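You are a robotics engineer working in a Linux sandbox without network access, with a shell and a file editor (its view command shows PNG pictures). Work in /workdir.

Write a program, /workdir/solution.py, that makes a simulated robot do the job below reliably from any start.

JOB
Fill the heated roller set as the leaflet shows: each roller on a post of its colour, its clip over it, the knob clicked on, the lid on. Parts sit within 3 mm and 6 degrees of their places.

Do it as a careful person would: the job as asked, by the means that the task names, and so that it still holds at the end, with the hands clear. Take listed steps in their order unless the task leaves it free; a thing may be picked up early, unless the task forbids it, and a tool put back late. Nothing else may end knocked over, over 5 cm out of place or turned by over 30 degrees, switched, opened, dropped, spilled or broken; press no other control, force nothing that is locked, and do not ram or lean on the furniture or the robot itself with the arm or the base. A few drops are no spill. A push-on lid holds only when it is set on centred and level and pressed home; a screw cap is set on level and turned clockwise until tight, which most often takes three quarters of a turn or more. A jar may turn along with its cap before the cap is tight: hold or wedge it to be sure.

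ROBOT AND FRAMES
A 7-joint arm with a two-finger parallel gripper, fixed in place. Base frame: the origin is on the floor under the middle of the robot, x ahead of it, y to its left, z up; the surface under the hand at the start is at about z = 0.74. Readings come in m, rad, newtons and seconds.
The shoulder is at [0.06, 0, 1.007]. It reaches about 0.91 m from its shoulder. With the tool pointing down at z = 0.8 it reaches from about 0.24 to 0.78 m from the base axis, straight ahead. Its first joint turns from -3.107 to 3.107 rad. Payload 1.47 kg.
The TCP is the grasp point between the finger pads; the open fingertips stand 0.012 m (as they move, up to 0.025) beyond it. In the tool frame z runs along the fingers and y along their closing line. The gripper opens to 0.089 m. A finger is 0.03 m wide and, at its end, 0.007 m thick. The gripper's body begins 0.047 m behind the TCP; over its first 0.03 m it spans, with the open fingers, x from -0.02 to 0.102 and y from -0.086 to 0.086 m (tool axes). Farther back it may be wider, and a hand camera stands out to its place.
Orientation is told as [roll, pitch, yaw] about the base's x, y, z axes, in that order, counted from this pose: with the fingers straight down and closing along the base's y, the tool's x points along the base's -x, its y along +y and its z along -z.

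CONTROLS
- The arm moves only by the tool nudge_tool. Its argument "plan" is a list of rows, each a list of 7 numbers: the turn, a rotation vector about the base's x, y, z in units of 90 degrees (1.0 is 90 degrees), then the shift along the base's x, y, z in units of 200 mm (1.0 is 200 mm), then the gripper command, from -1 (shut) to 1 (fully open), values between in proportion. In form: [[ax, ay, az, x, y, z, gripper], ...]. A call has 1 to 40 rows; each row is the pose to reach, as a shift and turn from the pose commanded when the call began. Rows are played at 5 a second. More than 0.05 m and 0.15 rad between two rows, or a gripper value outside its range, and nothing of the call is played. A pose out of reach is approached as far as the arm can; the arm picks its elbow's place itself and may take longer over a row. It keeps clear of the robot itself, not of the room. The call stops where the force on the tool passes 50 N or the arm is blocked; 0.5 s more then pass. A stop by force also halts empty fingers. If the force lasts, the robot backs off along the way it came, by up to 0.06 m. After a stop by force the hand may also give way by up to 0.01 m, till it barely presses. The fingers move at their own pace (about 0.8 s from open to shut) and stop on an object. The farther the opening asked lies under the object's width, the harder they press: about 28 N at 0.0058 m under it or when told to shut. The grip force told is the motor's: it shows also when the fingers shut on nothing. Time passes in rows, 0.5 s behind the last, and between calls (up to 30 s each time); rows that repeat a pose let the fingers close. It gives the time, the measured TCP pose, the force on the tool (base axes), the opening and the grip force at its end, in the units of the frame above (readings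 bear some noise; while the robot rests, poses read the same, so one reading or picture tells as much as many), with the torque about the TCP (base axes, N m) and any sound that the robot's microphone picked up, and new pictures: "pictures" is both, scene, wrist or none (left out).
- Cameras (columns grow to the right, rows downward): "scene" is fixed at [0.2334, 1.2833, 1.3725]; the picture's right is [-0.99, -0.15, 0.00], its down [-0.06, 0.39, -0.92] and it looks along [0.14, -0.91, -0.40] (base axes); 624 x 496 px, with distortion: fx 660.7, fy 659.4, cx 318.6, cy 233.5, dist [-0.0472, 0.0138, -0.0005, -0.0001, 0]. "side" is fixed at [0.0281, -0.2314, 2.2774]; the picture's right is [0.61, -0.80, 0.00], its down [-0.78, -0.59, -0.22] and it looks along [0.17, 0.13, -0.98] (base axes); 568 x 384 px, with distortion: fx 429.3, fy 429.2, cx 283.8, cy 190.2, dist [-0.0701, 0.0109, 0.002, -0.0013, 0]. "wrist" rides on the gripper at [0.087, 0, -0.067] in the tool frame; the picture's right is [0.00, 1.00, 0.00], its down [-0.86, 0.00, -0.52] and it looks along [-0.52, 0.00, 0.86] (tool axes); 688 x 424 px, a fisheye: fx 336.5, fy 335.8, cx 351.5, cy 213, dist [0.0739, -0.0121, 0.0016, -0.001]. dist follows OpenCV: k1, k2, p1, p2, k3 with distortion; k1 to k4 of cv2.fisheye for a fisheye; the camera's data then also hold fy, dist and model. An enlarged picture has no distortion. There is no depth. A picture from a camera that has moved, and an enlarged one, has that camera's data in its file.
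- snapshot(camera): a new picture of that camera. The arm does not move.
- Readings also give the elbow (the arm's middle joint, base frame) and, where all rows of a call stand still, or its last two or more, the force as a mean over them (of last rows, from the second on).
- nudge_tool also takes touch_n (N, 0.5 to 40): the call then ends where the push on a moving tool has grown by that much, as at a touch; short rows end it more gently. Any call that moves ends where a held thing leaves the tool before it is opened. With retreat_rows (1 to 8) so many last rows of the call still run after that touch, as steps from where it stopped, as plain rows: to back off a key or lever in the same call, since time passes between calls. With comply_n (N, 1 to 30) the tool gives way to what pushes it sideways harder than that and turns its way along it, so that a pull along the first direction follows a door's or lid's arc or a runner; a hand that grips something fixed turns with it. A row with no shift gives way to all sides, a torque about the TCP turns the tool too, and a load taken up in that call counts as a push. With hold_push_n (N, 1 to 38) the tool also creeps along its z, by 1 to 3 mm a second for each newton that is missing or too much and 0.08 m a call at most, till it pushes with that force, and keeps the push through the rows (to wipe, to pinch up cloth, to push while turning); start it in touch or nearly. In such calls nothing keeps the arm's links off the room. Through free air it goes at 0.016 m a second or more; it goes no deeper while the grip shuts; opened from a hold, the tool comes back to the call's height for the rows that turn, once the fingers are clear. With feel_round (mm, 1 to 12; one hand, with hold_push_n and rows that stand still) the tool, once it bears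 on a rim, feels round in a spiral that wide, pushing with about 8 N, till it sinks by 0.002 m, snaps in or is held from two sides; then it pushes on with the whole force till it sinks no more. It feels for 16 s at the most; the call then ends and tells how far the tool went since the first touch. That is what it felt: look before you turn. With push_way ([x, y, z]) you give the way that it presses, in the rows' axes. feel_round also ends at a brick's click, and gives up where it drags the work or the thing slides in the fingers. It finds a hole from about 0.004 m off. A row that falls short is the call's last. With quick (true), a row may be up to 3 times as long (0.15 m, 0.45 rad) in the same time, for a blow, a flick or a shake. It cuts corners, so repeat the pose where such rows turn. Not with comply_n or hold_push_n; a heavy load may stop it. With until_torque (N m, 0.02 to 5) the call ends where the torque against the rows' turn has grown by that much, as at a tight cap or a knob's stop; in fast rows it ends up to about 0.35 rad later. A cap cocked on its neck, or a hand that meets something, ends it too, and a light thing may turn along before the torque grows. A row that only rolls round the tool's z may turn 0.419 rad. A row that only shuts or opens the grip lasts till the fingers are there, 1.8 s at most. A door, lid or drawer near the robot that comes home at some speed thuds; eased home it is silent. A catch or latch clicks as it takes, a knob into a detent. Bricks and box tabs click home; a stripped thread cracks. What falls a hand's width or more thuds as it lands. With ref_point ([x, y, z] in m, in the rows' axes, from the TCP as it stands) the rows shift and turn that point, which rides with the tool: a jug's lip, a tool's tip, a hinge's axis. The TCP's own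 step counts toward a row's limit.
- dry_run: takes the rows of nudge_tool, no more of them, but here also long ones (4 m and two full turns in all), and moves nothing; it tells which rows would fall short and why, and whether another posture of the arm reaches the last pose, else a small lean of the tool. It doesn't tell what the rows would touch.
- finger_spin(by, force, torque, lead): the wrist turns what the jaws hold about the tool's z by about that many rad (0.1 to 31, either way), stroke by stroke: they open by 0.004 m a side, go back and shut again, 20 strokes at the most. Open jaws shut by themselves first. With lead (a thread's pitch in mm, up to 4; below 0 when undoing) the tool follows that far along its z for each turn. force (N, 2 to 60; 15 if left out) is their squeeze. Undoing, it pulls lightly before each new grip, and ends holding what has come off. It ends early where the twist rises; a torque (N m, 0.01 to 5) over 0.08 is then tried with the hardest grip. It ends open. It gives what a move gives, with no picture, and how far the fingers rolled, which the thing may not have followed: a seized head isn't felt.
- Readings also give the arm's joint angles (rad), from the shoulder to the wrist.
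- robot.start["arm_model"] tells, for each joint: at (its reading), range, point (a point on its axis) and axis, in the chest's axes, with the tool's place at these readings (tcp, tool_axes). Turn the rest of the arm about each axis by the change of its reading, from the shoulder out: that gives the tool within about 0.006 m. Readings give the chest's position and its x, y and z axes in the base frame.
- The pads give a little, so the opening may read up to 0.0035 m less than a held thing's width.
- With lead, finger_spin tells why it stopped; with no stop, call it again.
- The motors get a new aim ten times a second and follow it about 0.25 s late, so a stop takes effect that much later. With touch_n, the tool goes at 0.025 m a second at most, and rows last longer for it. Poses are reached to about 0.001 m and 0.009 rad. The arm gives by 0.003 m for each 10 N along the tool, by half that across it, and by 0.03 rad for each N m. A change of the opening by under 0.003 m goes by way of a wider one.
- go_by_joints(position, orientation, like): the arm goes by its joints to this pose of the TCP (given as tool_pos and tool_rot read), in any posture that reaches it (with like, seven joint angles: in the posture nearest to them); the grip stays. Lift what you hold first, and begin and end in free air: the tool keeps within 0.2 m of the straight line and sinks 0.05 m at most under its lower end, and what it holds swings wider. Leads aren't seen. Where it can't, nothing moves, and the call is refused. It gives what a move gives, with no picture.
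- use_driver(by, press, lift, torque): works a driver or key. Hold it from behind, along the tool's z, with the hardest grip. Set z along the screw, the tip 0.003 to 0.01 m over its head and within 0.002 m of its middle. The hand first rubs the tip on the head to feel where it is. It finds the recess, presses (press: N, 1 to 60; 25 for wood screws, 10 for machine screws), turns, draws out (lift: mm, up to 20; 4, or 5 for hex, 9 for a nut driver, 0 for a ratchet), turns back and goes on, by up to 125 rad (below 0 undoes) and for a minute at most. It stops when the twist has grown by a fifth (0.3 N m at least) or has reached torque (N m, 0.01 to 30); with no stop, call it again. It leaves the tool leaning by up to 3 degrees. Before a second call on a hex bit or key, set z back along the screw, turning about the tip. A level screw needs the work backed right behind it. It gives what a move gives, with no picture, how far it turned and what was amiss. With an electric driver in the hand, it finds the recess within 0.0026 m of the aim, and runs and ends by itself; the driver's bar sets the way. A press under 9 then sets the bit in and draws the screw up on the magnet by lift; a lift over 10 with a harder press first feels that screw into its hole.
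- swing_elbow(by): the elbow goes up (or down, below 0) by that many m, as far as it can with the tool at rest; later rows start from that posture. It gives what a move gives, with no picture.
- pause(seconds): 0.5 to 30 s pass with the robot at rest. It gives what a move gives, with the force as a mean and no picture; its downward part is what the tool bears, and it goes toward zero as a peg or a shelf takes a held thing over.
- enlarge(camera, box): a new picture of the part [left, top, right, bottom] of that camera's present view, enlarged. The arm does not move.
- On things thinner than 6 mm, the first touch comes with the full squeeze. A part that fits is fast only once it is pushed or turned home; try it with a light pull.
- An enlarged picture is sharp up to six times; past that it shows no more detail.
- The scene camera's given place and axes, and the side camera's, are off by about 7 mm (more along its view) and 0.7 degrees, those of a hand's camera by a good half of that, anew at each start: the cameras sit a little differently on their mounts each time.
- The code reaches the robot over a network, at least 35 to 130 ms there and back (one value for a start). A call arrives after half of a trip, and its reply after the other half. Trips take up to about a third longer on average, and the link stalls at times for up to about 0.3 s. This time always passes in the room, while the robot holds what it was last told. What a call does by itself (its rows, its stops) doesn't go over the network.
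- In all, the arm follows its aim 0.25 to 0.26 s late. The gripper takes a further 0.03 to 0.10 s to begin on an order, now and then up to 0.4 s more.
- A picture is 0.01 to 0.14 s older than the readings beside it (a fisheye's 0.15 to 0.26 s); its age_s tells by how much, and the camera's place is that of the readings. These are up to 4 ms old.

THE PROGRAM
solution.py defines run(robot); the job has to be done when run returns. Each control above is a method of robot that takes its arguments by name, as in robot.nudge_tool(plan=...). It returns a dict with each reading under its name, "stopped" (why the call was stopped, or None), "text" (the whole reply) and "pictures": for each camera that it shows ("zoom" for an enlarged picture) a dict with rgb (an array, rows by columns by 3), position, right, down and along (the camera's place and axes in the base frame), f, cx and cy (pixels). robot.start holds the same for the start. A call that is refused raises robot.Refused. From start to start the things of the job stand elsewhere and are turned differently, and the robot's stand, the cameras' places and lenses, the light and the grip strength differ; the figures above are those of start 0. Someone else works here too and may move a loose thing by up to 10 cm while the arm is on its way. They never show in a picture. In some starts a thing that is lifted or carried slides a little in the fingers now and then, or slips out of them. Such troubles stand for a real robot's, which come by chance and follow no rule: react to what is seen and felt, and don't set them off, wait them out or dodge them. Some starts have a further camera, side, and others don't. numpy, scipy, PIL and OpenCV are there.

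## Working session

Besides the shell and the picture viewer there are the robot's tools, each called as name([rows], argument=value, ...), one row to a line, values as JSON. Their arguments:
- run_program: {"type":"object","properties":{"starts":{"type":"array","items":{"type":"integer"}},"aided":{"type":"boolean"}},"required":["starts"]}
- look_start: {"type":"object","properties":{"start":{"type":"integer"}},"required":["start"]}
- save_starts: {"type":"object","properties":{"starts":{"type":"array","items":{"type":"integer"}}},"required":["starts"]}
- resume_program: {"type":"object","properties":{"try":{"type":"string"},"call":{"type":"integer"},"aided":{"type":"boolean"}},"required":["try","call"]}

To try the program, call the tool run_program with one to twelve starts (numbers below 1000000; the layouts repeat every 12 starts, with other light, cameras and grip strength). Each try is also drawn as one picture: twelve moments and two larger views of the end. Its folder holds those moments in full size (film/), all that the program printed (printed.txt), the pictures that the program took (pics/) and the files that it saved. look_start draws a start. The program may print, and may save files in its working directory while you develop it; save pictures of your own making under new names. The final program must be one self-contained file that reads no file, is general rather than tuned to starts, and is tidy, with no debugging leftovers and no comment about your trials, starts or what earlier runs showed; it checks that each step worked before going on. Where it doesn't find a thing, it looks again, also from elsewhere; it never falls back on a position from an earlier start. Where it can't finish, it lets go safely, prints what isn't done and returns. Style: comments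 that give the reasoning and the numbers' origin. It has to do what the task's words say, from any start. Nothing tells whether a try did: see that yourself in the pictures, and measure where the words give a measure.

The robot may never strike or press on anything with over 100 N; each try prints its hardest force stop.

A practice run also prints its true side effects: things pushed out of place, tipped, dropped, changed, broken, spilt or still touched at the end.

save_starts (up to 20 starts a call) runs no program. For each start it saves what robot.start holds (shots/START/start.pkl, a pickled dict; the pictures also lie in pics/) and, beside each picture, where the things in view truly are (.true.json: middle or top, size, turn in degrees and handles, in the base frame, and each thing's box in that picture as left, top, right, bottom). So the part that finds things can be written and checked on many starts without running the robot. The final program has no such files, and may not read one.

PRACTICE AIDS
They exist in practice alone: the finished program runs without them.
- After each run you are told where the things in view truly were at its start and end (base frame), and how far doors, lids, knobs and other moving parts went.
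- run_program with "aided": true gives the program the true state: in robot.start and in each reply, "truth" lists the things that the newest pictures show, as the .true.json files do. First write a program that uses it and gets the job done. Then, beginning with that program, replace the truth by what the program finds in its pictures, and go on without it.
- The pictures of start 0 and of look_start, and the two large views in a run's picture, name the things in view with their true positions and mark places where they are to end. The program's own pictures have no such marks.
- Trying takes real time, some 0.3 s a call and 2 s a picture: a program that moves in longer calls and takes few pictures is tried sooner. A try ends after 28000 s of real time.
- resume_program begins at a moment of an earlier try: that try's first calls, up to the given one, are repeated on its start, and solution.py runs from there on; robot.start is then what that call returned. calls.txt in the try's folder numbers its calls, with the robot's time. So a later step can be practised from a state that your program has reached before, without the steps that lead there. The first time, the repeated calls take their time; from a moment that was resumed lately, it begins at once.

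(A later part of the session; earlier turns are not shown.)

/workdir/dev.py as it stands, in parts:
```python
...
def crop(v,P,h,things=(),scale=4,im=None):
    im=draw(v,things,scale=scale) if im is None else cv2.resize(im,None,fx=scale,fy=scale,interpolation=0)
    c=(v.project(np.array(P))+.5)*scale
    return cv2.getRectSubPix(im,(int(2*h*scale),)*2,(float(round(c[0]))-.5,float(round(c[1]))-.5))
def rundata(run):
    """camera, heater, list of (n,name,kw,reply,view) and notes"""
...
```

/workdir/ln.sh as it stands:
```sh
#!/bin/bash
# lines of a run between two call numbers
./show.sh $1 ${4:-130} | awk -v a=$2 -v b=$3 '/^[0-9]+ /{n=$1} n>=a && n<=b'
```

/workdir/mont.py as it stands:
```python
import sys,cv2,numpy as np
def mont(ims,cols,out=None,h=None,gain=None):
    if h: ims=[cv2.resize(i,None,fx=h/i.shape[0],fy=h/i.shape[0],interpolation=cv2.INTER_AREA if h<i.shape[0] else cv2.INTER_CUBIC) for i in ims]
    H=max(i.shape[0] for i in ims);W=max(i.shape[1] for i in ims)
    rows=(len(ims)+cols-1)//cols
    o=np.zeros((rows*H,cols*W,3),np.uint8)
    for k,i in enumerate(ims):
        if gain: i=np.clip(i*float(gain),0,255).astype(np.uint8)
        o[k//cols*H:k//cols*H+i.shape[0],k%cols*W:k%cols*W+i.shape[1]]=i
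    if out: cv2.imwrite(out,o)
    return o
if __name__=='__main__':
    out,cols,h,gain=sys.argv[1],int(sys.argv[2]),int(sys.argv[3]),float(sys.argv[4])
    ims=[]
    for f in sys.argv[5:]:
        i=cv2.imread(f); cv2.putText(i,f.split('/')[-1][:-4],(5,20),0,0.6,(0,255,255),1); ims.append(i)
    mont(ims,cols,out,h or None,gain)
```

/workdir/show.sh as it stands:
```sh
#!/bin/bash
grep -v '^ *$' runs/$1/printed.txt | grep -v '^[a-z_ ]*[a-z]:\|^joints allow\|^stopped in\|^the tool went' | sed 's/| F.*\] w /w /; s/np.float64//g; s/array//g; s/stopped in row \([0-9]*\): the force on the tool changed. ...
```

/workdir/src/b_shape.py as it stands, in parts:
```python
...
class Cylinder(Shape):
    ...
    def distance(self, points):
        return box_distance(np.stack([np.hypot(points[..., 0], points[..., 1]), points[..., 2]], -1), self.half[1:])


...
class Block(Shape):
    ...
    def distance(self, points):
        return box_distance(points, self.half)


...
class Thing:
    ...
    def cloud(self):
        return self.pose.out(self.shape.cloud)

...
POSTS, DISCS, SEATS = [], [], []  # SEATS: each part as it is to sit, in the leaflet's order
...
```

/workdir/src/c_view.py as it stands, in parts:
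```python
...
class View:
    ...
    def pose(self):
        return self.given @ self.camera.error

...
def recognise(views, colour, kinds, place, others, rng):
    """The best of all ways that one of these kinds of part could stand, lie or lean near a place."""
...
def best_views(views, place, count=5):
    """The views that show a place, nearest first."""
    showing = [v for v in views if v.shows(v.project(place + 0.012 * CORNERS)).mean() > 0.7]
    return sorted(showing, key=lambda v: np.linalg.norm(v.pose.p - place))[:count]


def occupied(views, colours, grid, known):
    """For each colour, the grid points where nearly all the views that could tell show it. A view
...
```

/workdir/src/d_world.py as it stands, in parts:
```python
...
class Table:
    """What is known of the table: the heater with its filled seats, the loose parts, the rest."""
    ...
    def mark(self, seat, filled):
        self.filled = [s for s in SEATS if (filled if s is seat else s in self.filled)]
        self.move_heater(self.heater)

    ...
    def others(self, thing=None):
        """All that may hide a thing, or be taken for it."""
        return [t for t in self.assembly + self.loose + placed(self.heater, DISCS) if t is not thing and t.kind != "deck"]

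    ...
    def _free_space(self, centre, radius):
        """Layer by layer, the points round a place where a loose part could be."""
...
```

```bash
cd /workdir && cat src/c_view.py
```

```text
# ---------------------------------------------------------------- pictures

def sample(image, pixels):
    """Bilinear values of a one-channel image at (..., 2) pixels."""
    h, w = image.shape
    x, y = np.clip(pixels[..., 0], 0, w - 1.001), np.clip(pixels[..., 1], 0, h - 1.001)
    i, j = y.astype(int), x.astype(int)
    a, b = y - i, x - j
    return ((1 - a) * ((1 - b) * image[i, j] + b * image[i, j + 1])
            + a * ((1 - b) * image[i + 1, j] + b * image[i + 1, j + 1]))


def disc(radius):
    return cv2.getStructuringElement(cv2.MORPH_ELLIPSE, (2 * radius + 1, 2 * radius + 1))


def camera_pose(picture):
    u, _, vt = np.linalg.svd(np.column_stack([picture[k] for k in ("right", "down", "along")]))
    return Pose(u @ vt, picture["position"])


class Camera:
    """What is known of the hand's camera: its told mount, the error of that, and its colour cast."""

    def __init__(self, picture, tool):
        self.mount = tool.inverse() @ camera_pose(picture)
        self.error = Pose()
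        self.gain = np.ones(3, np.float32)

    def balance(self, views, heater):
        """Scales the colour channels till the heater's white panel is grey."""
        panel = heater.out(lattice([-0.08, -0.112, PANEL_Z], [0.08, -0.08, PANEL_Z], 0.004).reshape(-1, 3))
        colours = []
        for view in views:
            pixels = view.project(panel)
            columns, rows = pixels[view.shows(pixels)].astype(int).T
            colours.append(view.map("smooth")[rows, columns] / self.gain + 1)
            view.forget()
        colours = np.concatenate(colours)
        self.gain = np.median(colours[:, 1:2] / colours, axis=0).astype(np.float32)


class View:
    """One picture of the hand's camera, plain (fisheye) or enlarged (pinhole)."""

    def __init__(self, picture, camera, opening):
        self.rgb = np.ascontiguousarray(picture["rgb"])
        self.height, self.width = self.rgb.shape[:2]
        self.camera, self.opening = camera, opening
        self.given = camera_pose(picture)
        self.tool = self.given @ camera.mount.inverse()
        self.focal = np.array([picture["f"], picture.get("fy", picture["f"])])
        self.centre = np.array([picture["cx"], picture["cy"]]) - 0.5  # told from the first pixel's corner
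        self.dist = np.array(picture["dist"], float) if picture.get("model") == "fisheye" else None
        self._maps = {}

    @property
    def pose(self):
        return self.given @ self.camera.error

    def _bend(self, angle):
        a2, k = angle * angle, self.dist
        return angle * (1 + a2 * (k[0] + a2 * (k[1] + a2 * (k[2] + a2 * k[3]))))

    def project(self, points):
        local = self.pose.into(points)
        xy, z = local[..., :2], local[..., 2:]
        if self.dist is None:
            return xy / np.maximum(z, 1e-3) * self.focal + self.centre
        r = np.maximum(np.linalg.norm(xy, axis=-1, keepdims=True), 1e-9)
        return xy / r * self._bend(np.minimum(np.arctan2(r, z), 1.5)) * self.focal + self.centre

    def rays(self, pixels):
        xy = (np.asarray(pixels, float) - self.centre) / self.focal
        r = np.maximum(np.linalg.norm(xy, axis=-1, keepdims=True), 1e-9)
        angles = np.linspace(0, 1.5, 300)
        angle = np.arctan(r) if self.dist is None else np.interp(r, self._bend(angles), angles)
        return np.concatenate([xy / r * np.sin(angle), np.cos(angle)], -1) @ self.pose.R.T

    def pixel_size(self, point):
        return np.linalg.norm(point - self.pose.p) / self.focal[0]

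    def largest_span(self, length):
        """How many pixels a length can take up on things that stand on the table."""
        return length * self.focal[0] / max(self.pose.p[2] - TABLE - 0.1, 0.08)

    def shows(self, pixels, past_fingers=True):
        inside = ((pixels >= 3) & (pixels <= [self.width - 4, self.height - 4])).all(-1)
        return inside & (sample(self.map("clear"), pixels) > 0.99) if past_fingers else inside

    def map(self, name, colour=None):
        if (name, colour) not in self._maps:
            make = getattr(self, "_" + name)
            self._maps[name, colour] = make(colour) if colour else make()
        return self._maps[name, colour]

    def forget(self):
        self._maps = {}

    def covered_by(self, clouds):
        """1 inside the outline of any of these convex clouds of points."""
        cover = np.zeros((self.height, self.width), np.uint8)
        for cloud in clouds:
            cv2.fillConvexPoly(cover, cv2.convexHull(np.clip(self.project(cloud), -2e4, 2e4).astype(np.int32)), 1)
        return cover

    def _clear(self):
        """Zero where the fingers, or the fisheye's black corners, hide the room."""
        cube = lattice([-1, -1, -1], [1, 1, 1], 1).reshape(-1, 3)
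        fingers = list(zip(*hand_boxes(self.opening)))[:FINGER_BOXES]
        clear = 1 - self.covered_by([self.tool.out(centre + cube * (half + 0.001)) for centre, half in fingers])
        if self.dist is not None:
            rows, columns = np.ogrid[:self.height, :self.width]
            clear[np.hypot(columns - self.centre[0], rows - self.centre[1]) > 1.13 * self.focal[0]] = 0
        return clear

    def _smooth(self):
        return cv2.GaussianBlur(self.rgb.astype(np.float32), (0, 0), 0.8) * self.camera.gain

    def _grey(self):
        return self.map("smooth").mean(2)

    def _tint(self, colour):
        """High on things of this colour and linear in the light, so its steepest fall marks their
        outline. Table, wood, greys and shadows all lie on one line from yellow to blue; the weights
        measure the way across that line, teal to one side, pink and purple to the other."""
        if colour == "clear":  # the lid lays a bluish veil over what is behind it
            return np.log(self.map("smooth") + 12) @ np.array([-200, 0, 200], np.float32)
        if colour not in COLOURS:  # from close by, a bluish sheen tells the knob from its shadow
            return self.map("smooth") @ np.array([-1.6, 0, 1] if colour == "sheen" else [-1, 0, 0], np.float32)
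        across = self.map("smooth") @ np.array([0.86, -1.37, 0.51], np.float32)
        return -across if colour == "teal" else across

    def _mask(self, colour):
        """1 where this colour is, at about half the saturation of its palest part."""
        red, green, blue = np.moveaxis(self.map("smooth"), 2, 0)
        grey = self.map("grey")
        if colour not in COLOURS:
            plain = np.abs(self.map("tint", "pink")) < 0.13 * (grey + 12)
            if colour == "slate":
                return (plain & (red < 0.62 * np.percentile(red[::4, ::4], 80))).astype(np.uint8)
            if colour == "handle":  # on the heater, where glints would spoil the measure below
                around = cv2.medianBlur(np.clip(grey, 0, 255).astype(np.uint8), min(int(self.largest_span(0.07)) | 1, 99))
                return (plain & (grey < 0.82 * around)).astype(np.uint8)
            # Knob and handle are darker than all round them. Unlike a shadow, their sheen is bluish.
            around = ndimage.grey_closing(red, int(self.largest_span(0.045)))
            return (plain & (red < around * np.where(blue > red, 0.74, 0.52))).astype(np.uint8)
        strong = self.map("tint", colour) > 0.13 * (grey + 12)
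        if colour == "teal":
            return (strong & (blue > 0.8 * green)).astype(np.uint8)
        bluish = blue - green > 0.9 * (red - green)
        return (strong & (bluish if colour == "purple" else ~bluish & (blue > 0.93 * green))).astype(np.uint8)

    def _filled(self, colour):
        """The mask with bores and slots filled in."""
        mask = self.map("mask", colour).copy()
        contours, tree = cv2.findContours(mask, cv2.RETR_CCOMP, cv2.CHAIN_APPROX_SIMPLE)
        largest = self.largest_span(0.02) ** 2
        holes = [c for c, t in zip(contours, tree[0] if contours else ()) if t[3] >= 0 and cv2.contourArea(c) < largest]
        return cv2.drawContours(mask, holes, -1, 1, -1)

    def _known(self, colour):
        """1 where a thing of this colour would show: not behind the fingers or other coloured parts."""
        others = sum(self.map("mask", c) for c in COLOURS if c != colour)
        others = cv2.dilate(cv2.morphologyEx(others, cv2.MORPH_OPEN, np.ones((3, 3))), np.ones((3, 3)))
        return self.map("clear") * (others == 0)


# ---------------------------------------------------------------- fitting shapes to pictures

def find_outline(thing, view, reach, others=()):
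    """Looks across the thing's expected outline, up to `reach` (m) to each side, for its edge.
    Gives the outline points that found one, the normals of the planes of sight through those edges,
    and how many points were looked for."""
    eye = view.pose.p
    fine = view.pixel_size(thing.pose.p) < 0.0004
    colour = "sheen" if fine and thing.kind == "knob" else thing.colour
    outline = thing.shape.fine_outline if fine else thing.shape.outline
    points, normal, along = outline(thing.pose.into(eye))
    points, normal, along = thing.pose.out(points), normal @ thing.pose.R.T, along @ thing.pose.R.T
    pixels = view.project(points)
    keep = view.shows(pixels)
    sight = unit(thing.pose.p - eye)
    for other in others:
        apart = other.pose.p - eye
        if np.linalg.norm(apart - sight * (apart @ sight)) > 0.05 + np.linalg.norm(thing.shape.half):
            continue
        if other.colour == thing.colour and np.linalg.norm(other.pose.p - thing.pose.p) < 0.01:
            continue  # the thing itself
        hides = (np.linalg.norm(points - eye, axis=1) > np.linalg.norm(apart) - 0.01) | (other.colour == thing.colour)
        for offset in (-0.0015, 0.0015):
            keep &= ~(hides & other.hits(eye, points + offset * normal - eye))
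    points, normal, along, pixels = points[keep], normal[keep], along[keep], pixels[keep]
    if not len(points):
        return points, normal, 0
    tangent = unit(view.project(points + 1e-4 * along) - pixels)
    across = tangent[:, ::-1] * [1, -1]
    across *= np.sign(((view.project(points + 1e-4 * normal) - pixels) * across).sum(1))[:, None]

    span = max(reach / view.pixel_size(thing.pose.p), 2.0)
    step = max(0.5, span / 16)
    offsets = np.arange(-np.ceil(span / step) - 6, np.ceil(span / step) + 7) * step
    lines = pixels[:, None] + offsets[:, None] * across[:, None]
    tint = sample(view.map("tint", colour), lines)
    fall = -ndimage.gaussian_filter1d(tint, 1.0, axis=1, order=1)
    if colour == "clear":
        leaves = np.ones_like(fall[:, 12:])
    elif colour in ("slate", "sheen"):  # a step out of the dark: the edge of a shadow beside it is lighter
        leaves = (tint[:, 12:] < 1.4 * tint[:, :-12]) * (255 / (12 + np.abs(tint[:, 6:-6]))) ** 1.5
    else:
        mask = sample(view.map("mask", colour), lines)
        leaves = np.maximum(mask[:, :-12], mask[:, 3:-9]) - np.minimum(mask[:, 12:], mask[:, 9:-3])
    merit = fall[:, 6:-6] * (0.15 + np.maximum(leaves, 0)) * np.exp(-0.7 * (offsets[6:-6] / span) ** 2)
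    best, rows = merit.argmax(1), np.arange(len(points))
    around = best[:, None] + 6 + np.arange(-4, 5)
    peak = fall[rows, best + 6]
    weights = np.maximum(fall[rows[:, None], around] - 0.5 * peak[:, None], 0) + 1e-9
    edge = pixels + ((weights * offsets[around]).sum(1) / weights.sum(1))[:, None] * across
    found = (leaves[rows, best] > 0.5) & (peak > 0.7 * step)
    plane = unit(np.cross(view.rays(edge), along))
    plane *= np.sign((plane * normal).sum(1))[:, None]
    return points[found], plane[found], len(points)


def edge_weights(errors, view, point, reach):
    """Edges are good to about half a pixel, the camera's place to 0.15 mm; far ones count less."""
    noise = np.hypot(0.5 * view.pixel_size(point), 0.00015)
    return 1 / (noise ** 2 * (1 + (errors / max(noise, reach / 5)) ** 2) ** 2)


FREE = np.array([0.01, 0.01, 0.01, 0.3, 0.3, 0.3])
LEVEL = np.array([0.01, 0.01, 0.01, 1e-6, 1e-6, 0.3])
ON_TABLE = np.array([0.003, 0.003, 1e-6, 1e-6, 1e-6, 0.03])


def refine(pose, pieces, views, reaches, slack=FREE, others=()):
    """Moves a pose till the outlines of its pieces (things in its frame) lie on the pictures' edges.
    `slack` is how far it may be expected to shift and turn along each of its own axes. Also gives
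    the share of the outline that has an edge on it."""
    first, support = pose, 0.0
    for reach in reaches:
        found, sought = [], 0
        for view in views:
            for piece in pieces:
                points, planes, count = find_outline(piece.at(pose @ piece.pose), view, reach, others)
                found.append((view, pose.into(points), planes))
                sought += count
        for _ in range(3):
            gone = first.inverse() @ pose
            A, b = np.diag(slack ** -2.0), -np.r_[gone.p, rotvec_of(gone.R)] / slack ** 2
            close = 0
            for view, local, planes in found:
                errors = ((pose.out(local) - view.pose.p) * planes).sum(1)
                normals = planes @ pose.R
                J = np.hstack([normals, np.cross(local, normals)])
                weighted = J.T * edge_weights(errors, view, pose.p, reach) / 8  # neighbours err alike
                A, b = A + weighted @ J, b - weighted @ errors
                close += (np.abs(errors) < 0.0006 + 0.7 * view.pixel_size(pose.p)).sum()
            pose = pose.nudged(np.linalg.solve(A, b))
        support = close / max(sought, 30)
    return pose, support


class Evidence:
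    """Lines of sight round a place, each marked as showing a colour or not."""

    def __init__(self, views, colour, place, radius, explained=(), count=22, held=False):
        self.eyes, self.rays, self.marks = [], [], []
        ticks = np.linspace(-1, 1, count)
        disc = np.stack(np.meshgrid(ticks, ticks, 0), -1).reshape(-1, 3)
        disc = disc[np.linalg.norm(disc, axis=1) <= 1] * radius
        for view in views:
            eye = view.pose.p
            points = place + disc @ axes_from(place - eye, [0.3, 0.8, 0.1]).T
            pixels, rays = view.project(points), unit(points - eye)
            known = view.shows(pixels)
            if not held:
                known &= sample(view.map("known", colour), pixels) > 0.5
            for thing in explained:
                if thing.colour == colour and np.linalg.norm(thing.pose.p - place) < 0.25:
                    known &= ~thing.hits(eye, rays)
                if thing.kind in ("body", "lid"):
                    nearer = points - np.array([0.02, 0.035, 0.05, 0.08, 0.12])[:, None, None] * rays
                    known &= (thing.whole()[-1].distance(nearer) > 0).all(0)
            if known.mean() > 0.2:
                self.eyes.append(eye)
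                self.rays.append(rays[known].astype(np.float32))
                self.marks.append(sample(view.map("filled", colour), pixels[known]).astype(np.float32))

    def count(self, shape, R, p):
        """For each pose: how many marked and unmarked lines of sight the shape covers."""
        marked, covered = np.zeros(len(p)), np.zeros(len(p))
        for eye, rays, marks in zip(self.eyes, self.rays, self.marks):
            hit = shape.hits(((eye - p)[:, None] @ R).astype(np.float32), rays @ R.astype(np.float32))
            marked += hit @ marks
            covered += hit.sum(1)
        return marked, covered - marked

    def climb(self, shape, R, p, spread, rng, rounds=6):
        """From many poses, breeds the one whose silhouette covers the marks best, and gives it with its
        marks less its misses. `spread` is the first round's scatter: shift and turn about the base's
        axes, and spin about the shape's own."""
        for i in range(rounds + 1):
            gain = np.subtract(*self.count(shape, R, p))
            best = np.argsort(-gain)[:6]
            if i == rounds:
                return Pose(R[best[0]], p[best[0]]), gain[best[0]]
            steps = rng.normal(size=(72, 7)) * spread * 0.14 ** (i / rounds)
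            steps[:6] = 0
            parents = np.tile(best, 12)
            p = p[parents] + steps[:, :3]
            R = (Rotation.from_rotvec(steps[:, 3:6]).as_matrix() @ R[parents]
                 @ Rotation.from_rotvec(steps[:, 6:] * UP).as_matrix())


def upright(pose):
    return Pose(axes_from(UP, pose.R[:, 1]), pose.p)


def top_up(pose):
    """Rollers and clips are alike at both ends: call the higher one the top."""
    return pose if pose.R[2, 2] >= 0 else Pose(pose.R * [-1, 1, -1], pose.p)


def coverage(thing, views, others):
    """How many lines of sight through the thing show its colour, and how many don't."""
    evidence = Evidence(views, thing.colour, thing.pose.p, np.linalg.norm(thing.shape.half), others)
    return np.ravel(evidence.count(thing.shape, thing.pose.R[None], thing.pose.p[None]))


def settle(thing, views, others, reaches=(0.004, 0.002, 0.0015)):
    """Refines a thing's pose and rates it from 0 to 1: its outline must lie on edges, and its
    inside must have its colour."""
    pieces = thing.at(Pose()).whole()
    pose, support = refine(thing.pose, pieces, views, (0.008,) * (thing.kind == "lid") + reaches, FREE, others)
    pose = top_up(pose)
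    if thing.kind != "lid" and angle_between(pose.R[:, 2], UP) < 0.09:
        pose, support = refine(upright(pose), pieces, views, reaches[-1:], LEVEL, others)
    fitted = thing.found_at(pose)
    marked, unmarked = coverage(fitted, views, others)
    least = 0.6 * (thing.kind == "lid")  # over the dark deck, its handle hardly stands out
    fitted.match = support * max(marked / max(marked + unmarked, 20), least) ** 2
    return fitted


def recognise(views, colour, kinds, place, others, rng):
    """The best of all ways that one of these kinds of part could stand, lie or lean near a place."""
    evidence = Evidence(views, colour, place, 0.03 if kinds == ("knob",) else 0.052, others)
    guesses = []
    for kind in kinds:
        shape = SHAPES[kind, colour]
        for tilt, wobble in [(0.0, 0.0)] if kind == "lid" else [(0.0, 0.0), (0.7, 0.25), (np.pi / 2, 0.06)]:
            angles = rng.uniform(-np.pi, np.pi, (160, 3))
            angles[:, 1] = tilt
            R = Rotation.from_euler("ZYZ", angles).as_matrix()
            p = place + rng.normal(size=(160, 3)) * 0.006
            spread = np.array([0.004, 0.004, 0.004, wobble, wobble, 0.2, 0.5 * (kind == "clip")])
            pose, gain = evidence.climb(shape, R, p, spread, rng)
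            guesses.append((gain, Thing(kind, colour, shape, pose)))
    top = max(gain for gain, _ in guesses)
    return max((settle(thing, views, others) for gain, thing in guesses if gain >= top - 0.25 * abs(top)),
               key=lambda thing: thing.match)


def best_views(views, place, count=5):
    """The views that show a place, nearest first."""
    showing = [v for v in views if v.shows(v.project(place + 0.012 * CORNERS)).mean() > 0.7]
    return sorted(showing, key=lambda v: np.linalg.norm(v.pose.p - place))[:count]


def occupied(views, colours, grid, known):
    """For each colour, the grid points where nearly all the views that could tell show it. A view
    can't tell behind a known thing of that colour, nor, for low points, behind the heater."""
    votes, voters = np.zeros((2, len(colours), len(grid)), np.uint8)
    for view in views:
        pixels = np.concatenate([np.round(view.project(part)).astype(np.int32) for part in np.array_split(grid, 40)])
        inside = np.flatnonzero(view.shows(pixels, past_fingers=False))
        columns, rows = pixels[inside].T
        screened = view.covered_by([t.cloud() for t in known if t.kind == "body"])[rows, columns]
        screened &= grid[inside, 2] < TABLE + 0.04
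        for i, colour in enumerate(colours):
            taken = cv2.dilate(view.covered_by([t.cloud() for t in known if t.colour == colour]), disc(2))
            solid = cv2.erode(cv2.dilate(view.map("filled", colour), disc(4)), disc(3))[rows, columns]
            tells = (view.map("known", colour) > taken)[rows, columns] & (solid >= screened)
            voters[i, inside] += tells
            votes[i, inside] += tells * solid
    return {c: grid[(votes[i] >= 2) & (votes[i] >= 0.74 * voters[i])] for i, c in enumerate(colours)}


def explain(views, colour, kinds, points, known, rng):
    """Accounts for a cloud of occupied points by parts, the bulkiest lump first."""
    found = []
    for thing in known:
        points = points[thing.distance(points) > 0.008]
    for _ in range(16):
        if not len(points):
            break
        bulk = cKDTree(points).query_ball_point(points, 0.02, return_length=True)
        if bulk.max() < 8:
            break
        apart = np.linalg.norm(points - points[bulk.argmax()], axis=1)
        place = points[apart < 0.035].mean(0)
        thing = recognise(best_views(views, place), colour, kinds, place, known + found, rng)
        keep = apart > 0.02
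        if thing.match > 0.3 and all(other.distance(thing.cloud()).min() > -0.008 for other in known + found):
            found.append(thing)
            keep = (apart > 0.01) & (thing.distance(points) > 0.008)
        points = points[keep]
    return found


def find_fallen_lid(views, heater, rng):
    """The lid as it lies on the heater or leans on it, or None. The handle tells its place, but only
    the box's edges tell how far it is rolled."""
    handle, guesses = Thing("lid", "handle", SHAPES["lid", "dark"], Pose()), []
    grid = (heater.p + lattice([-0.22, -0.22, 0.05], [0.22, 0.22, 0.16], 0.006)).reshape(-1, 3)
    votes = [sample(cv2.blur(np.float32(view.map("mask", "handle") * view.map("clear")), (7, 7)), pixels) * view.shows(pixels)
             for view in views for pixels in [view.project(grid)]]
    places = grid[np.argsort(-sum(votes))[:400]]
    while len(places) and len(guesses) < 10:
        close = np.linalg.norm(places - places[0], axis=1) < 0.03
        evidence = Evidence(views, "handle", places[close].mean(0), 0.06, count=40)
        R = Rotation.from_euler("zxy", rng.normal(size=(400, 3)) * [3, 0.2, 0.2]).as_matrix()
        pose, _ = evidence.climb(handle.shape, R, rng.choice(places[close], 400), [0.004] * 3 + [0.12] * 3 + [0], rng, 15)
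        pose, _ = refine(pose, [handle], views, (0.004, 0.002))
        guesses.append((sum(len(find_outline(handle.at(pose), view, 0.001)[0]) for view in views), pose))
        places = places[~close]
    _, pose = max(guesses, key=lambda guess: guess[0])
    pose, support = max((refine(pose.nudged([0, 0, 0, roll, 0, 0]), handle.whole(), views, (0.008, 0.004, 0.002, 0.0015))
                         for roll in np.arange(-4, 5) * 0.08), key=lambda fit: fit[1])
    print("   fallen lid", [g[0] for g in guesses], round(support, 2), np.round(pose.p * 1e3, 1), np.round(pose.R[:, 2], 2))  #D
    return SEATS[-1].at(pose) if support > 0.4 else None


GRIP_SLACK = np.array([0.006, 0.001, 0.006, 0.004, 0.1, 0.1])  # the pads fix y, and the turn about x


def locate_in_hand(held, view, others, rng):
    """Where a held thing (tool frame) really is. It may have slid along the pads, swivelled between
    them or rolled."""
    def fit(guess):
        slack = GRIP_SLACK * dict(knob=0.2, lid=[1, 1, 1, 1, 1, 0.2]).get(held.kind, 1)  # little of the knob shows
        reaches = (0.01,) * (held.kind == "lid") + (0.004, 0.002, 0.001, 0.001)
        pose, support = refine(view.tool, guess.whole(), [view], reaches, slack, others)
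        fitted = held.found_at(view.tool.inverse() @ pose @ guess.pose)
        fitted.match = support
        return fitted

    def slipped(x, z, swivel, roll):
        return Pose().nudged([x, 0, z, 0, swivel, 0]) @ held.pose.nudged([0, 0, 0, 0, 0, roll])

    close = fit(held)
    if close.match > 0.8:
        return close
    if held.kind == "knob":
        slips = [(0, z, 0, 0) for z in (-0.007, -0.0035, 0.0035, 0.007)]
    elif held.kind == "lid":
        slips = [(x, 0, swivel, 0) for x in (-0.012, 0, 0.012) for swivel in (-0.3, -0.15, 0, 0.15, 0.3)]
    else:
        evidence = Evidence([view], held.colour, view.tool.out(held.pose.p), 0.06, others, count=36, held=True)
        spread, slips = np.array([0.008, 0.008, 0.3, 0.3 * (held.kind == "clip")]), np.zeros((1, 4))
        for scale in (1.0, 0.5, 0.25, 0.12):
            slips = slips[rng.integers(len(slips), size=300)] + rng.normal(size=(300, 4)) * spread * scale
            poses = [view.tool @ slipped(*slip) for slip in slips]
            marked, unmarked = evidence.count(held.shape, np.array([p.R for p in poses]), np.array([p.p for p in poses]))
            slips = slips[np.argsort(unmarked - marked)[:6]]
    far = max((fit(held.at(slipped(*slip))) for slip in slips), key=lambda thing: thing.match)
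    return far if far.match > close.match + 0.1 else close


def circle_centre(points):
    """The centre of the circle in the x-y plane that most of these points lie on."""
    weights = np.ones(len(points))
    for _ in range(8):
        terms = np.column_stack([2 * points[:, :2], np.ones(len(points))]) * weights[:, None]
        centre = np.linalg.lstsq(terms, (points ** 2).sum(1) * weights, rcond=None)[0] * [1, 1, 0]
        radii = np.linalg.norm(points - centre, axis=1)
        weights = 1 / (1 + ((radii - np.median(radii)) / 0.0003) ** 2)
    return centre


def locate_on_roller(clip, view):
    """Where a clip on its roller really is, or None if none shows. Seen from straight above, the
    outline of the two steps out at the clip's tips, which are 100 degrees apart. Each step is the
    wall's 2 mm or more, less 0.6 mm since the roller's top is nearer to the camera."""
    rim = clip.pose.nudged([*clip.shape.half * UP, 0, 0, 0])
    rays = heading(np.radians(np.arange(0, 360, 0.5)))
    radii = clip.shape.radius + np.arange(0.005, -0.009, -0.0001)
    pixels = view.project(rim.out(radii[:, None] * rays[:, None]))
    grey = sample(view.map("grey"), pixels)
    lit = grey > 0.17 * np.median(grey[:, -25])  # the deck mirrors colours, at up to 0.15 of the roller's brightness
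    coloured = lit & (sample(view.map("mask", clip.colour), pixels) > 0.5)
    reach = radii[cv2.medianBlur(coloured.astype(np.uint8), 9).argmax(1)]
    rise = ndimage.correlate1d(reach, np.sign(np.arange(-24, 25)) / 24, mode="wrap")
    pairs = np.array([(i, (i + apart) % len(rays)) for i in range(len(rays)) for apart in range(160, 241)])
    first, last = pairs[(np.maximum(rise[pairs[:, 1]], 0) * -rise[pairs[:, 0]]).argmax()]
    back = np.arange(last + 15, last + (first - last) % len(rays) - 15) % len(rays)
    wall = reach[back, None] * rays[back]
    centre = circle_centre(wall)
    radius = np.median(np.linalg.norm(wall - centre, axis=1))
    tips = (ndimage.uniform_filter1d(reach, 49, mode="wrap")[:, None] * rays)[[first, last]] - centre
    front = unit(tips).sum(0)
    print("   ring", np.round(np.r_[rise[[first, last]], radius - clip.shape.radius, centre[:2]] * 1e3, 1), round(np.degrees(np.arctan2(front[0], -front[1])), 1), round(np.degrees(angle_between(*tips))))  #D
    if (min(-rise[first], rise[last]) < 0.0007 or abs(radius - clip.shape.radius) > 0.0015
            or abs(angle_between(*tips) - 2 * clip.shape.gap) > 0.11):
        return None
    return clip.at(clip.pose.nudged([*centre, 0, 0, np.arctan2(front[0], -front[1])]))
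```

```bash
cd /workdir && cat dev.py; cat u27.py; cat logs.py; cat src/rec.py
```

```text
import glob,json,time,pickle,sys
for f in sorted(glob.glob('/workdir/src/[a-k]_*.py')):
    exec(compile(open(f).read(),f,'exec'))
import logs
from mont import mont
np.set_printoptions(precision=2,suppress=True,linewidth=200)
def meas(r): return Pose(Rotation.from_euler('xyz',r['tool_rot']).as_matrix()@TOOL_ZERO,r['tool_pos'])
def dataset(s):
    L=logs.load(glob.glob(f'/workdir/runs/009_start{s}/log.pkl')[0]); st=L[0][3]
    cam=Camera(st['pictures']['wrist'],meas(st)); G=[]
    for n,name,kw,r,dt in L[1:]:
        if name=='note': G.append((r,[])); continue
        for c,p in r['pictures'].items(): G[-1][1].append(View(logs.pic(p),cam,0.089))
    return st,cam,G
def draw(view,things,gamma=0.7,scale=1):
    im=np.clip(255*(view.rgb[:,:,::-1]/np.percentile(view.rgb,99.5))**gamma,0,255).astype(np.uint8).copy()
    if scale!=1: im=cv2.resize(im,None,fx=scale,fy=scale,interpolation=cv2.INTER_CUBIC)
    for t in things:
        P=t.pose.out(t.shape.outline(t.pose.into(view.pose.p))[0]); px=(view.project(P)+.5)*scale-.5
        for u,v in np.round(px).astype(int):
            if 0<=u<im.shape[1] and 0<=v<im.shape[0]: im[v:v+1+(view.dist is None),u:u+1+(view.dist is None)]=(0,255,255) if t.kind!='clip' else (0,255,0)
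    return im
def masks(v):
    im=(draw(v,[])*0.6).astype(np.uint8)
    for c,col in (('dark',(0,255,255)),('purple',(255,0,120)),('teal',(200,255,0)),('pink',(120,80,255))):
        im[(v.map('mask',c)>0)]=col
    im[v.map('clear')==0]//=3
    return im
def caldata(s):
    st,cam,G=dataset(s); g,R,p,HR,Hp=pickle.load(open('/workdir/cal.pkl','rb'))[s]; cam.gain=g; cam.error=Pose(R,p); return st,cam,G,Pose(HR,Hp)
def truthing(t):
    c=dict(s='pink',m='teal',l='purple')[t['name'][0]]; k=t['name'].split()[-1]
    return Thing(k,c,SHAPES[k,c],Pose(turn(np.radians(t['yaw'])*UP),t['centre']))
KN=np.array([(286,-574),(566,-62),(403,-237),(537,79),(668,-56),(502,1),(642,85),(590,140),(641,70),(270,-526),(288,-388),(716,-98)])/1e3
HN=np.array([(592,-387),(700,132),(560,-366),(853,94),(874,116),(744,131),(791,162),(764,195),(697,195),(596,-488),(590,-445),(819,117)])/1e3
def crop(v,P,h,things=(),scale=4,im=None):
    im=draw(v,things,scale=scale) if im is None else cv2.resize(im,None,fx=scale,fy=scale,interpolation=0)
    c=(v.project(np.array(P))+.5)*scale
    return cv2.getRectSubPix(im,(int(2*h*scale),)*2,(float(round(c[0]))-.5,float(round(c[1]))-.5))
def rundata(run):
    """camera, heater, list of (n,name,kw,reply,view) and notes"""
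    L=logs.load(glob.glob(f'/workdir/runs/{run}/log.pkl')[0]); st=L[0][3]
    cam=Camera(st['pictures']['wrist'],meas(st)); V=[]; N=[]; H=None
    for n,name,kw,r,dt in L[1:]:
        if name=='note':
            if kw=='cal': cam.gain=r[0]; cam.error=Pose(r[1],r[2]); H=Pose(r[3],r[4])
            N.append((n,kw,r,len(V))); continue
        if 'grip_width' in r: w=r['grip_width']
        for c,p in r.get('pictures',{}).items():
            v=View(logs.pic(p),cam,w); v.n=n; v.truth=r.get('truth'); V.append(v)
    return L,cam,H,V,N
def label(im,s): cv2.putText(im,str(s),(4,18),0,0.55,(0,0,255),2); return im
from dev import *
rows=[]
for run in sys.argv[1:]:
    L,cam,H,V,N=rundata(run); vs=V[4:7] if len(V)==7 else [v for v in V if v.dist is None][:4]
    for seed in range(3):
        t0=time.time(); lid=find_fallen_lid(vs,H,np.random.default_rng(seed))
    if not lid: continue
    print(time.time()-t0)
    rows.append(np.hstack([crop(v,lid.pose.p-0.03*UP,88,t.whole(),scale=1.5) for t in (lid,) for v in vs[:3]]))
cv2.imwrite("v/a.png",np.vstack([np.hstack((rows+rows)[i:i+2]) for i in range(0,len(rows),2)]))
import pickle,cv2,numpy as np,glob
def load(run):
    f=open(glob.glob(f'/workdir/runs/{run}*/log.pkl')[0] if not str(run).endswith('pkl') else run,'rb'); out=[]
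    while True:
        try: out.append(pickle.load(f))
        except EOFError: return out
def pic(p):
    p=dict(p); p['rgb']=cv2.imdecode(np.frombuffer(p['jpg'],np.uint8),1)[:,:,::-1].copy(); return p

# ---- development recorder
import pickle as _pk, time as _tm
class _Rec:
    def __init__(s, robot):
        s._r=robot; s.start=robot.start; s.Refused=robot.Refused; s._f=open('log.pkl','wb'); s._n=0; s._t0=_tm.time(); s._save('start',{},robot.start,0)
    def _save(s,name,kw,r,dt):
        d=dict(r); d['pictures']={c:{**{k:v for k,v in p.items() if k!='rgb'},'jpg':cv2.imencode('.jpg',p['rgb'][:,:,::-1],[cv2.IMWRITE_JPEG_QUALITY,95,cv2.IMWRITE_JPEG_SAMPLING_FACTOR,cv2.IMWRITE_JPEG_SAMPLING_FACTOR_444])[1].tobytes()} for c,p in (r.get('pictures') or {}).items()}
        _pk.dump((s._n,name,kw,d,dt),s._f); s._f.flush()
    def note(s,name,obj):
        _pk.dump((s._n,'note',name,obj,0),s._f); s._f.flush()
    def __getattr__(s,name):
        f=getattr(s._r,name)
        def call(**kw):
            t=_tm.time(); s._n+=1
            try: r=f(**kw)
            except s.Refused as e:
                print('   [refused]',s._n,name,e); s._save(name,kw,{'refused':str(e)},_tm.time()-t); raise
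            s._save(name,kw,r,_tm.time()-t); return r
        return call
```

```bash
cd /workdir && export OMP_NUM_THREADS=1 OPENBLAS_NUM_THREADS=1 && cat > u32.py <<'E'
from dev import *
L,cam,H,V,N=rundata('027_start33')
print([v.n for v in V])
first=[v for v in V if v.n<=40]
rng=np.random.default_rng(0)
T=Table(H,first,rng)
T.loose=[t for t in T.loose if not(t.kind=='roller' and t.colour=='purple')]
for s in SEATS[:3]:
    if s.pose.p[0]<0.01: T.mark(s,True)
sv=[v for v in V if 125<v.n<=165]
print('leaflet',[(t.pose.p,t.pose.R) for t in T.leaflet])
P=np.array([0.76,0.24,0.758])
bv=best_views(sv,P,6)
cv2.imwrite('v/a.png',np.hstack([crop(v,P,40,T.loose,scale=3) for v in bv[:5]]))
grid=np.concatenate(list(T._free_space(P,0.15)))
cl=occupied(sv,['purple'],grid,T.others())['purple']
print(len(cl), cl.mean(0) if len(cl) else None)
t=recognise(best_views(sv,P),'purple',('roller','clip'),cl.mean(0),T.others(),rng); print(t,t.pose.p*1e3,t.match,[ (o,round(o.distance(t.cloud()).min(),4)) for o in T.others() if o.distance(t.cloud()).min()<0.01])
E
python u32.py | grep -v saw
```

```text
[4, 7, 10, 13, 16, 19, 22, 25, 28, 31, 34, 37, 40, 45, 48, 51, 54, 57, 62, 68, 69, 77, 82, 90, 93, 96, 99, 104, 110, 111, 119, 122, 125, 129, 132, 135, 138, 141, 144, 147, 150, 153, 156, 159, 162, 165, 169, 172, 175, 178, 181, 184, 187, 190, 193, 196, 199, 202, 205, 209, 212, 215, 218, 221, 224, 227, 230, 233, 236, 239, 242, 245]
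leaflet [(array([ 0.75, -0.12,  0.87]), array([[-0.01,  0.51, -0.86],
       [-1.  , -0.01,  0.01],
       [ 0.  ,  0.86,  0.51]]))]
487 [0.73 0.22 0.77]
purple roller [731.05 219.66 757.81] 0.6093098742548755 [(<dev.Thing object at 0x7f1d69e44350>, np.float64(-0.0142))]
```

View /workdir/v/a.png

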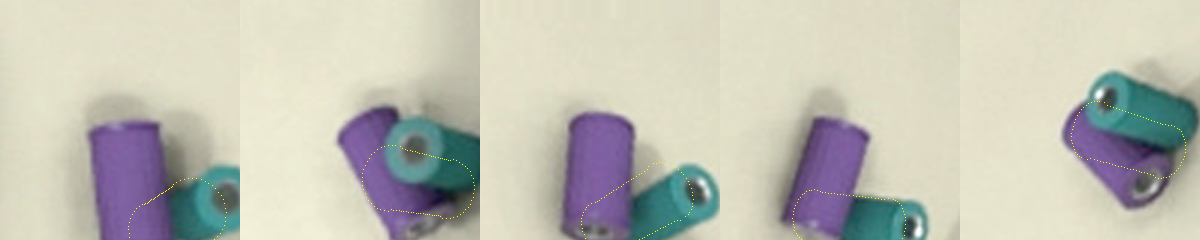

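View /workdir/runs/027_start30/film.png

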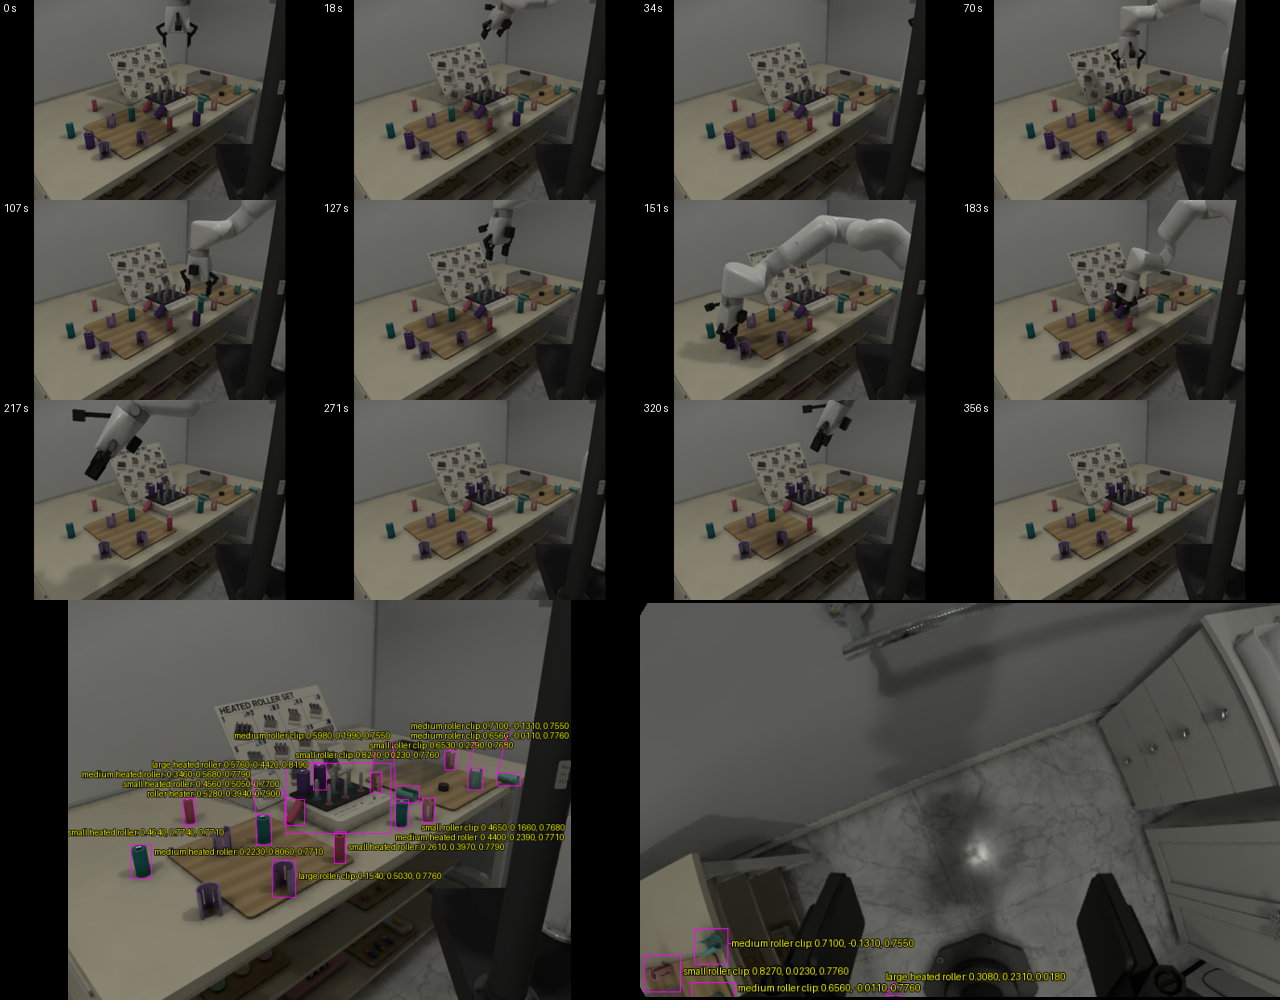

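```bash
cd /workdir && ./ln.sh 027_start34 540 900 150 | grep -v "heater\|ring\|inspected" | head -120; ./show.sh 027_start34 | grep "saw knob"
```

```text
543 840.5 PICK knob [ 0.288 -0.39   0.754] tilt 41 hand 19 cost 3.08 0.046 w 0.0887 
548 851.2 look [ 0.9 -0.5  1.5] [ 4.1  7.2 -1.9] 0.6 w 0.0459 
549 853.4 down [ 0.7 -0.4  0.1] w 0.0459 
550 854.5 shut [0.3 0.5 0.2] 0.03 w 0.0306 
551 856.1 landing ((2.06), (0.055), ([ 0.407, -0.157,  0.789])) w 0.0306 
551 856.1 via [-0.99 -0.23 -0.04  2.5   0.76  1.   -1.6 ] w 0.0306 
557 861.9 in hand [ 0.7 -0.  -3. ] [0.1 0.3 0.1] 0.37 w 0.0306 
558 866.6 lowered [-0.1 -0.1 18.9]  w 0.03 TOUCH
559 878.0 felt [ 4.9  8.6 15.5]  w 0.03 
560 879.1 landing ((3.2), (0.055), ([ 0.407, -0.157,  0.789])) w 0.03 
564 881.3 in hand [ 0.3 -0.   0.3] [0.  0.2 0.1] 0.37 w 0.03 
565 885.9 lowered [-0.  -0.4 17.8]  w 0.03 TOUCH
566 903.1 felt [-2.4  2.9 15.8]  w 0.0297 
567 904.2 landing None w 0.0297 
567 904.2 ANYHOW w 0.0297 
567 904.2 via [-0.28 -0.14 -0.05  2.38  0.62  1.09 -1.14] w 0.0297 
572 917.6 lowered [ 0.2 -0.1  7.2]  w 0.0297 TOUCH
610 946.7 PICK knob [0.508 0.146 0.765] tilt 120 hand 13 cost 12.08 0.046 w 0.0886 
616 960.8   anew 0.26 0.86 [ 2.5  2.5 -6.9] w 0.0462 
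616 960.8 look [ 2.5  2.5 -6.9] [ 81.4  12.4 141.9] 0.86 w 0.0462 
655 992.0 PICK knob [0.51  0.149 0.758] tilt 180 hand 60 cost 13.43 0.046 w 0.0888 
660 1003.6 look [1.4 1.4 0.3] [0. 0. 0.] 0.97 w 0.0458 
661 1005.5 down [-0.1  0.5  0.3] w 0.0458 
662 1006.6 shut [-0.2  0.5  0.4] 0.03 w 0.0296 
663 1008.2 landing ((11.36), None, ([0.516, 0.149, 0.763])) w 0.0296 
663 1008.2 via [ 0.36  0.69 -0.    1.21 -0.09  1.92  1.58] w 0.0296 
668 1015.0 in hand [-0.2  0.   1.2] [-0.   0.6 -0. ] 0.95 w 0.0296 
669 1021.5 lowered [-0.3 -0.2 -0.8]  w 0.0296 TOUCH
709 1053.0 PICK knob [0.515 0.149 0.762] tilt 90 hand 30 cost 3.81 0.046 w 0.0891 
714 1063.4 look [-0.7  0.   0.7] [-0.1 -0.2  0. ] 0.91 w 0.0459 
715 1065.7 down [0.4 0.  1. ] w 0.0459 
716 1066.9 shut [0.5 0.1 1.3] 0.03 w 0.0295 
717 1068.4 landing ((2.07), (0.055), ([ 0.407, -0.157,  0.789])) w 0.0295 
717 1068.4 via [-0.35 -0.19  0.07  2.33  0.15  1.23 -1.99] w 0.0295 
723 1074.7 in hand [ 0.  -0.1  0.7] [0.2 0.3 0.4] 0.69 w 0.0295 
724 1079.7 lowered [1.1 0.2 9.3]  w 0.0288 TOUCH
725 1096.9 felt [-1.4 -1.7  8. ]  w 0.0288 
726 1098.2 landing ((1.98), (0.055), ([ 0.407, -0.157,  0.789])) w 0.0288 
730 1100.4 in hand [ 0.7 -0.   1.3] [0.1 0.7 0.1] 0.57 w 0.0288 
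731 1105.4 lowered [-1.7  1.   8.4]  w 0.0288 TOUCH
732 1122.6 felt [-5.   0.7  7.7]  w 0.0288 
733 1123.9 landing ((11.37), None, ([0.516, 0.149, 0.763])) w 0.0288 
733 1123.9 via [-0.19  0.05 -0.03  2.1   0.27  1.45 -1.6 ] w 0.0288 
738 1130.0 in hand [0.2 0.  0.3] [-0.   0.2 -0.1] 0.63 w 0.0288 
739 1136.6 lowered [-1.5  0.1 -0.8]  w 0.0288 TOUCH
779 1169.3 PICK knob [0.514 0.149 0.762] tilt 90 hand 0 cost 12.76 0.034 w 0.0888 
784 1180.6 look [ 1.9  4.  -0.6] [-2.9  0.  -0.5] 0.91 w 0.0338 
785 1182.9 down [ 0.5 -0.  -0.5] w 0.0338 
786 1184.1 shut [ 0.4 -0.  -0.6] 0.018 w 0.018 
787 1185.6 landing ((10.5), None, ([0.516, 0.149, 0.763])) w 0.0176 
790 1187.9 in hand [1.  0.  1.1] [ 0.  0. -0.] 0.33 w 0.0176 
791 1194.4 lowered [ 0.7 -0.3 -2. ]  w 0.0176 TOUCH
831 1227.3 PICK knob [0.516 0.148 0.761] tilt 90 hand 0 cost 12.69 0.034 w 0.0885 
836 1236.9 look [-1.  -0.1  1.6] [0.1 0.  0.1] 0.94 w 0.0339 
837 1239.1 down [-1.1 -1.5 -0.5] w 0.0339 
838 1240.2 shut [ 0.  -1.1 -0.6] 0.018 w 0.0179 
839 1241.8 landing ((10.51), None, ([0.516, 0.149, 0.763])) w 0.0179 
842 1244.0 in hand [1.1 0.  0.6] [ 0.  0. -0.] 0.33 w 0.0179 
843 1250.5 lowered [-0.3 -2.1 -0.7]  w 0.0179 TOUCH
883 1284.1 PICK knob [0.515 0.147 0.762] tilt 90 hand 30 cost 12.03 0.046 w 0.0887 
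888 1294.4 look [-0.9 -0.8 -1.9] [0.1 0.  0. ] 0.69 w 0.0461 
889 1296.8 down [-0.1  0.5  1. ] w 0.0461 
890 1298.0 shut [-0.3  0.5  0.8] 0.03 w 0.0297 
891 1300.3 landing ((10.77), None, ([0.516, 0.149, 0.763])) w 0.0297 
894 1302.5 in hand [ 0.4 -0.   0.8] [ 0.1 -0.4 -0.1] 0.69 w 0.0297 
895 1308.8 lowered [ 0.4 -0.1 -3.1]  w 0.0297 
   saw knob [ 0.2883 -0.3897  0.7544] 41 0.73 1
```

```bash
cd /workdir && export OMP_NUM_THREADS=1 OPENBLAS_NUM_THREADS=1 && cat u17.py; python u17.py 320 027_start34:548,557,564,616,660,668,714,723; for r in runs/*_start10 runs/*_start22; do echo $r; ./show.sh $(basename $r) 140 | grep -A12 "PICK knob" | head -14; done 2>/dev/null | tail -50
```

```text
from dev import *
# pictures by call number: run:n,n[:colour]
ims=[]; S=int(sys.argv[1])
for a in sys.argv[2:]:
    run,ns,*col=a.split(':'); L,cam,H,V,N=rundata(run)
    for n0 in map(int,ns.split(',')):
        v=min(V,key=lambda v:abs(v.n-n0)); im=draw(v,[])
        if col: cv2.drawContours(im,cv2.findContours(v.map('mask',col[0]),cv2.RETR_LIST,1)[0],-1,(0,255,255),1)
        if v.dist is not None: im=im[:,132:556]
        ims.append(label(cv2.resize(im,(S,S),interpolation=cv2.INTER_AREA),run[9:]+':'+str(v.n)))
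k=min(1600//S,len(ims))
while len(ims)%k: ims.append(ims[0]*0)
cv2.imwrite('v/a.png',np.vstack([np.hstack(ims[i:i+k]) for i in range(0,len(ims),k)]))
runs/009_start10
runs/011_start10
runs/013_start10
573 864.0 PICK knob [ 0.289 -0.389  0.754] tilt 27 hand 27 cost 1.22 0.046 w 0.0888 
578 874.8 look [0.2 0.1 0.4] [0.5 2.7 0.3] 0.61 w 0.0459 
579 877.1 down [0.8 0.8 0.9] w 0.0459 
580 878.3 shut [0.8 0.7 1. ] 0.03 w 0.0301 
581 879.9 landing ((0.23), (0.055), ([ 0.409, -0.157,  0.788])) w 0.0301 
   heater [-0.54  0.11] 1.5 0.97
585 882.9 in hand [-1.6 -0.1 -0.1] [ 0.  -0.1 -0. ] 1.0 w 0.0301 
586 888.0 lowered [-0.6 -0.7  7.1]  w 0.0301 TOUCH
587 892.1 felt [-1.3  0.4 -6.6]  w 0.0296 stopped in row 6: it sank and bears again, or is held from two sides; the commanded pose is now th
588 900.3 felt [-1.7 -0.  -6.4] snap w 0.0296 stopped in row 6: it sank and bears again, or is held from two sides; the commanded pose is no
   heater [-0.24 -1.07] -5.3 0.61
   ring 0.72 [-0.4  0.2] [-0.9  0.3] -0.5 100
596 908.5 inspected purple clip -0.06 True w 0.0887 
runs/018_start22
523 829.5 PICK knob [ 0.288 -0.389  0.755] tilt 26 hand 26 cost 1.93 0.046 w 0.0882 
529 844.1 look [ 1.  -0.3  1.6] [0.3 0.8 0.2] 0.71 w 0.0456 
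530 846.4 down [1.8 1.1 0.4] w 0.0456 
531 847.6 shut [1.7 1.5 0. ] 0.03 w 0.0296 
532 849.2 landing ((0.93), (0.055), ([ 0.407, -0.157,  0.789])) w 0.0296 
   heater [-0.57  0.27] 0.8 1.0
536 853.1 in hand [-1.1  0.   1.5] [-0.   0.2  0. ] 1.0 w 0.0296 
537 858.3 lowered [ 0.6 -1.3  7.7]  w 0.0296 TOUCH
538 862.2 felt [1.4 0.  0.1] snap w 0.0296 stopped in row 6: it sank and bears again, or is held from two sides; the commanded pose is now t
   heater [-0.42  0.16] 0.4 1.0
   ring 0.72 [-0.4  0.5] [-0.7  1.1] 1.4 99
546 870.5 inspected purple clip -0.06 True w 0.0889 
   heater [0.35 0.17] -0.1 1.0
```

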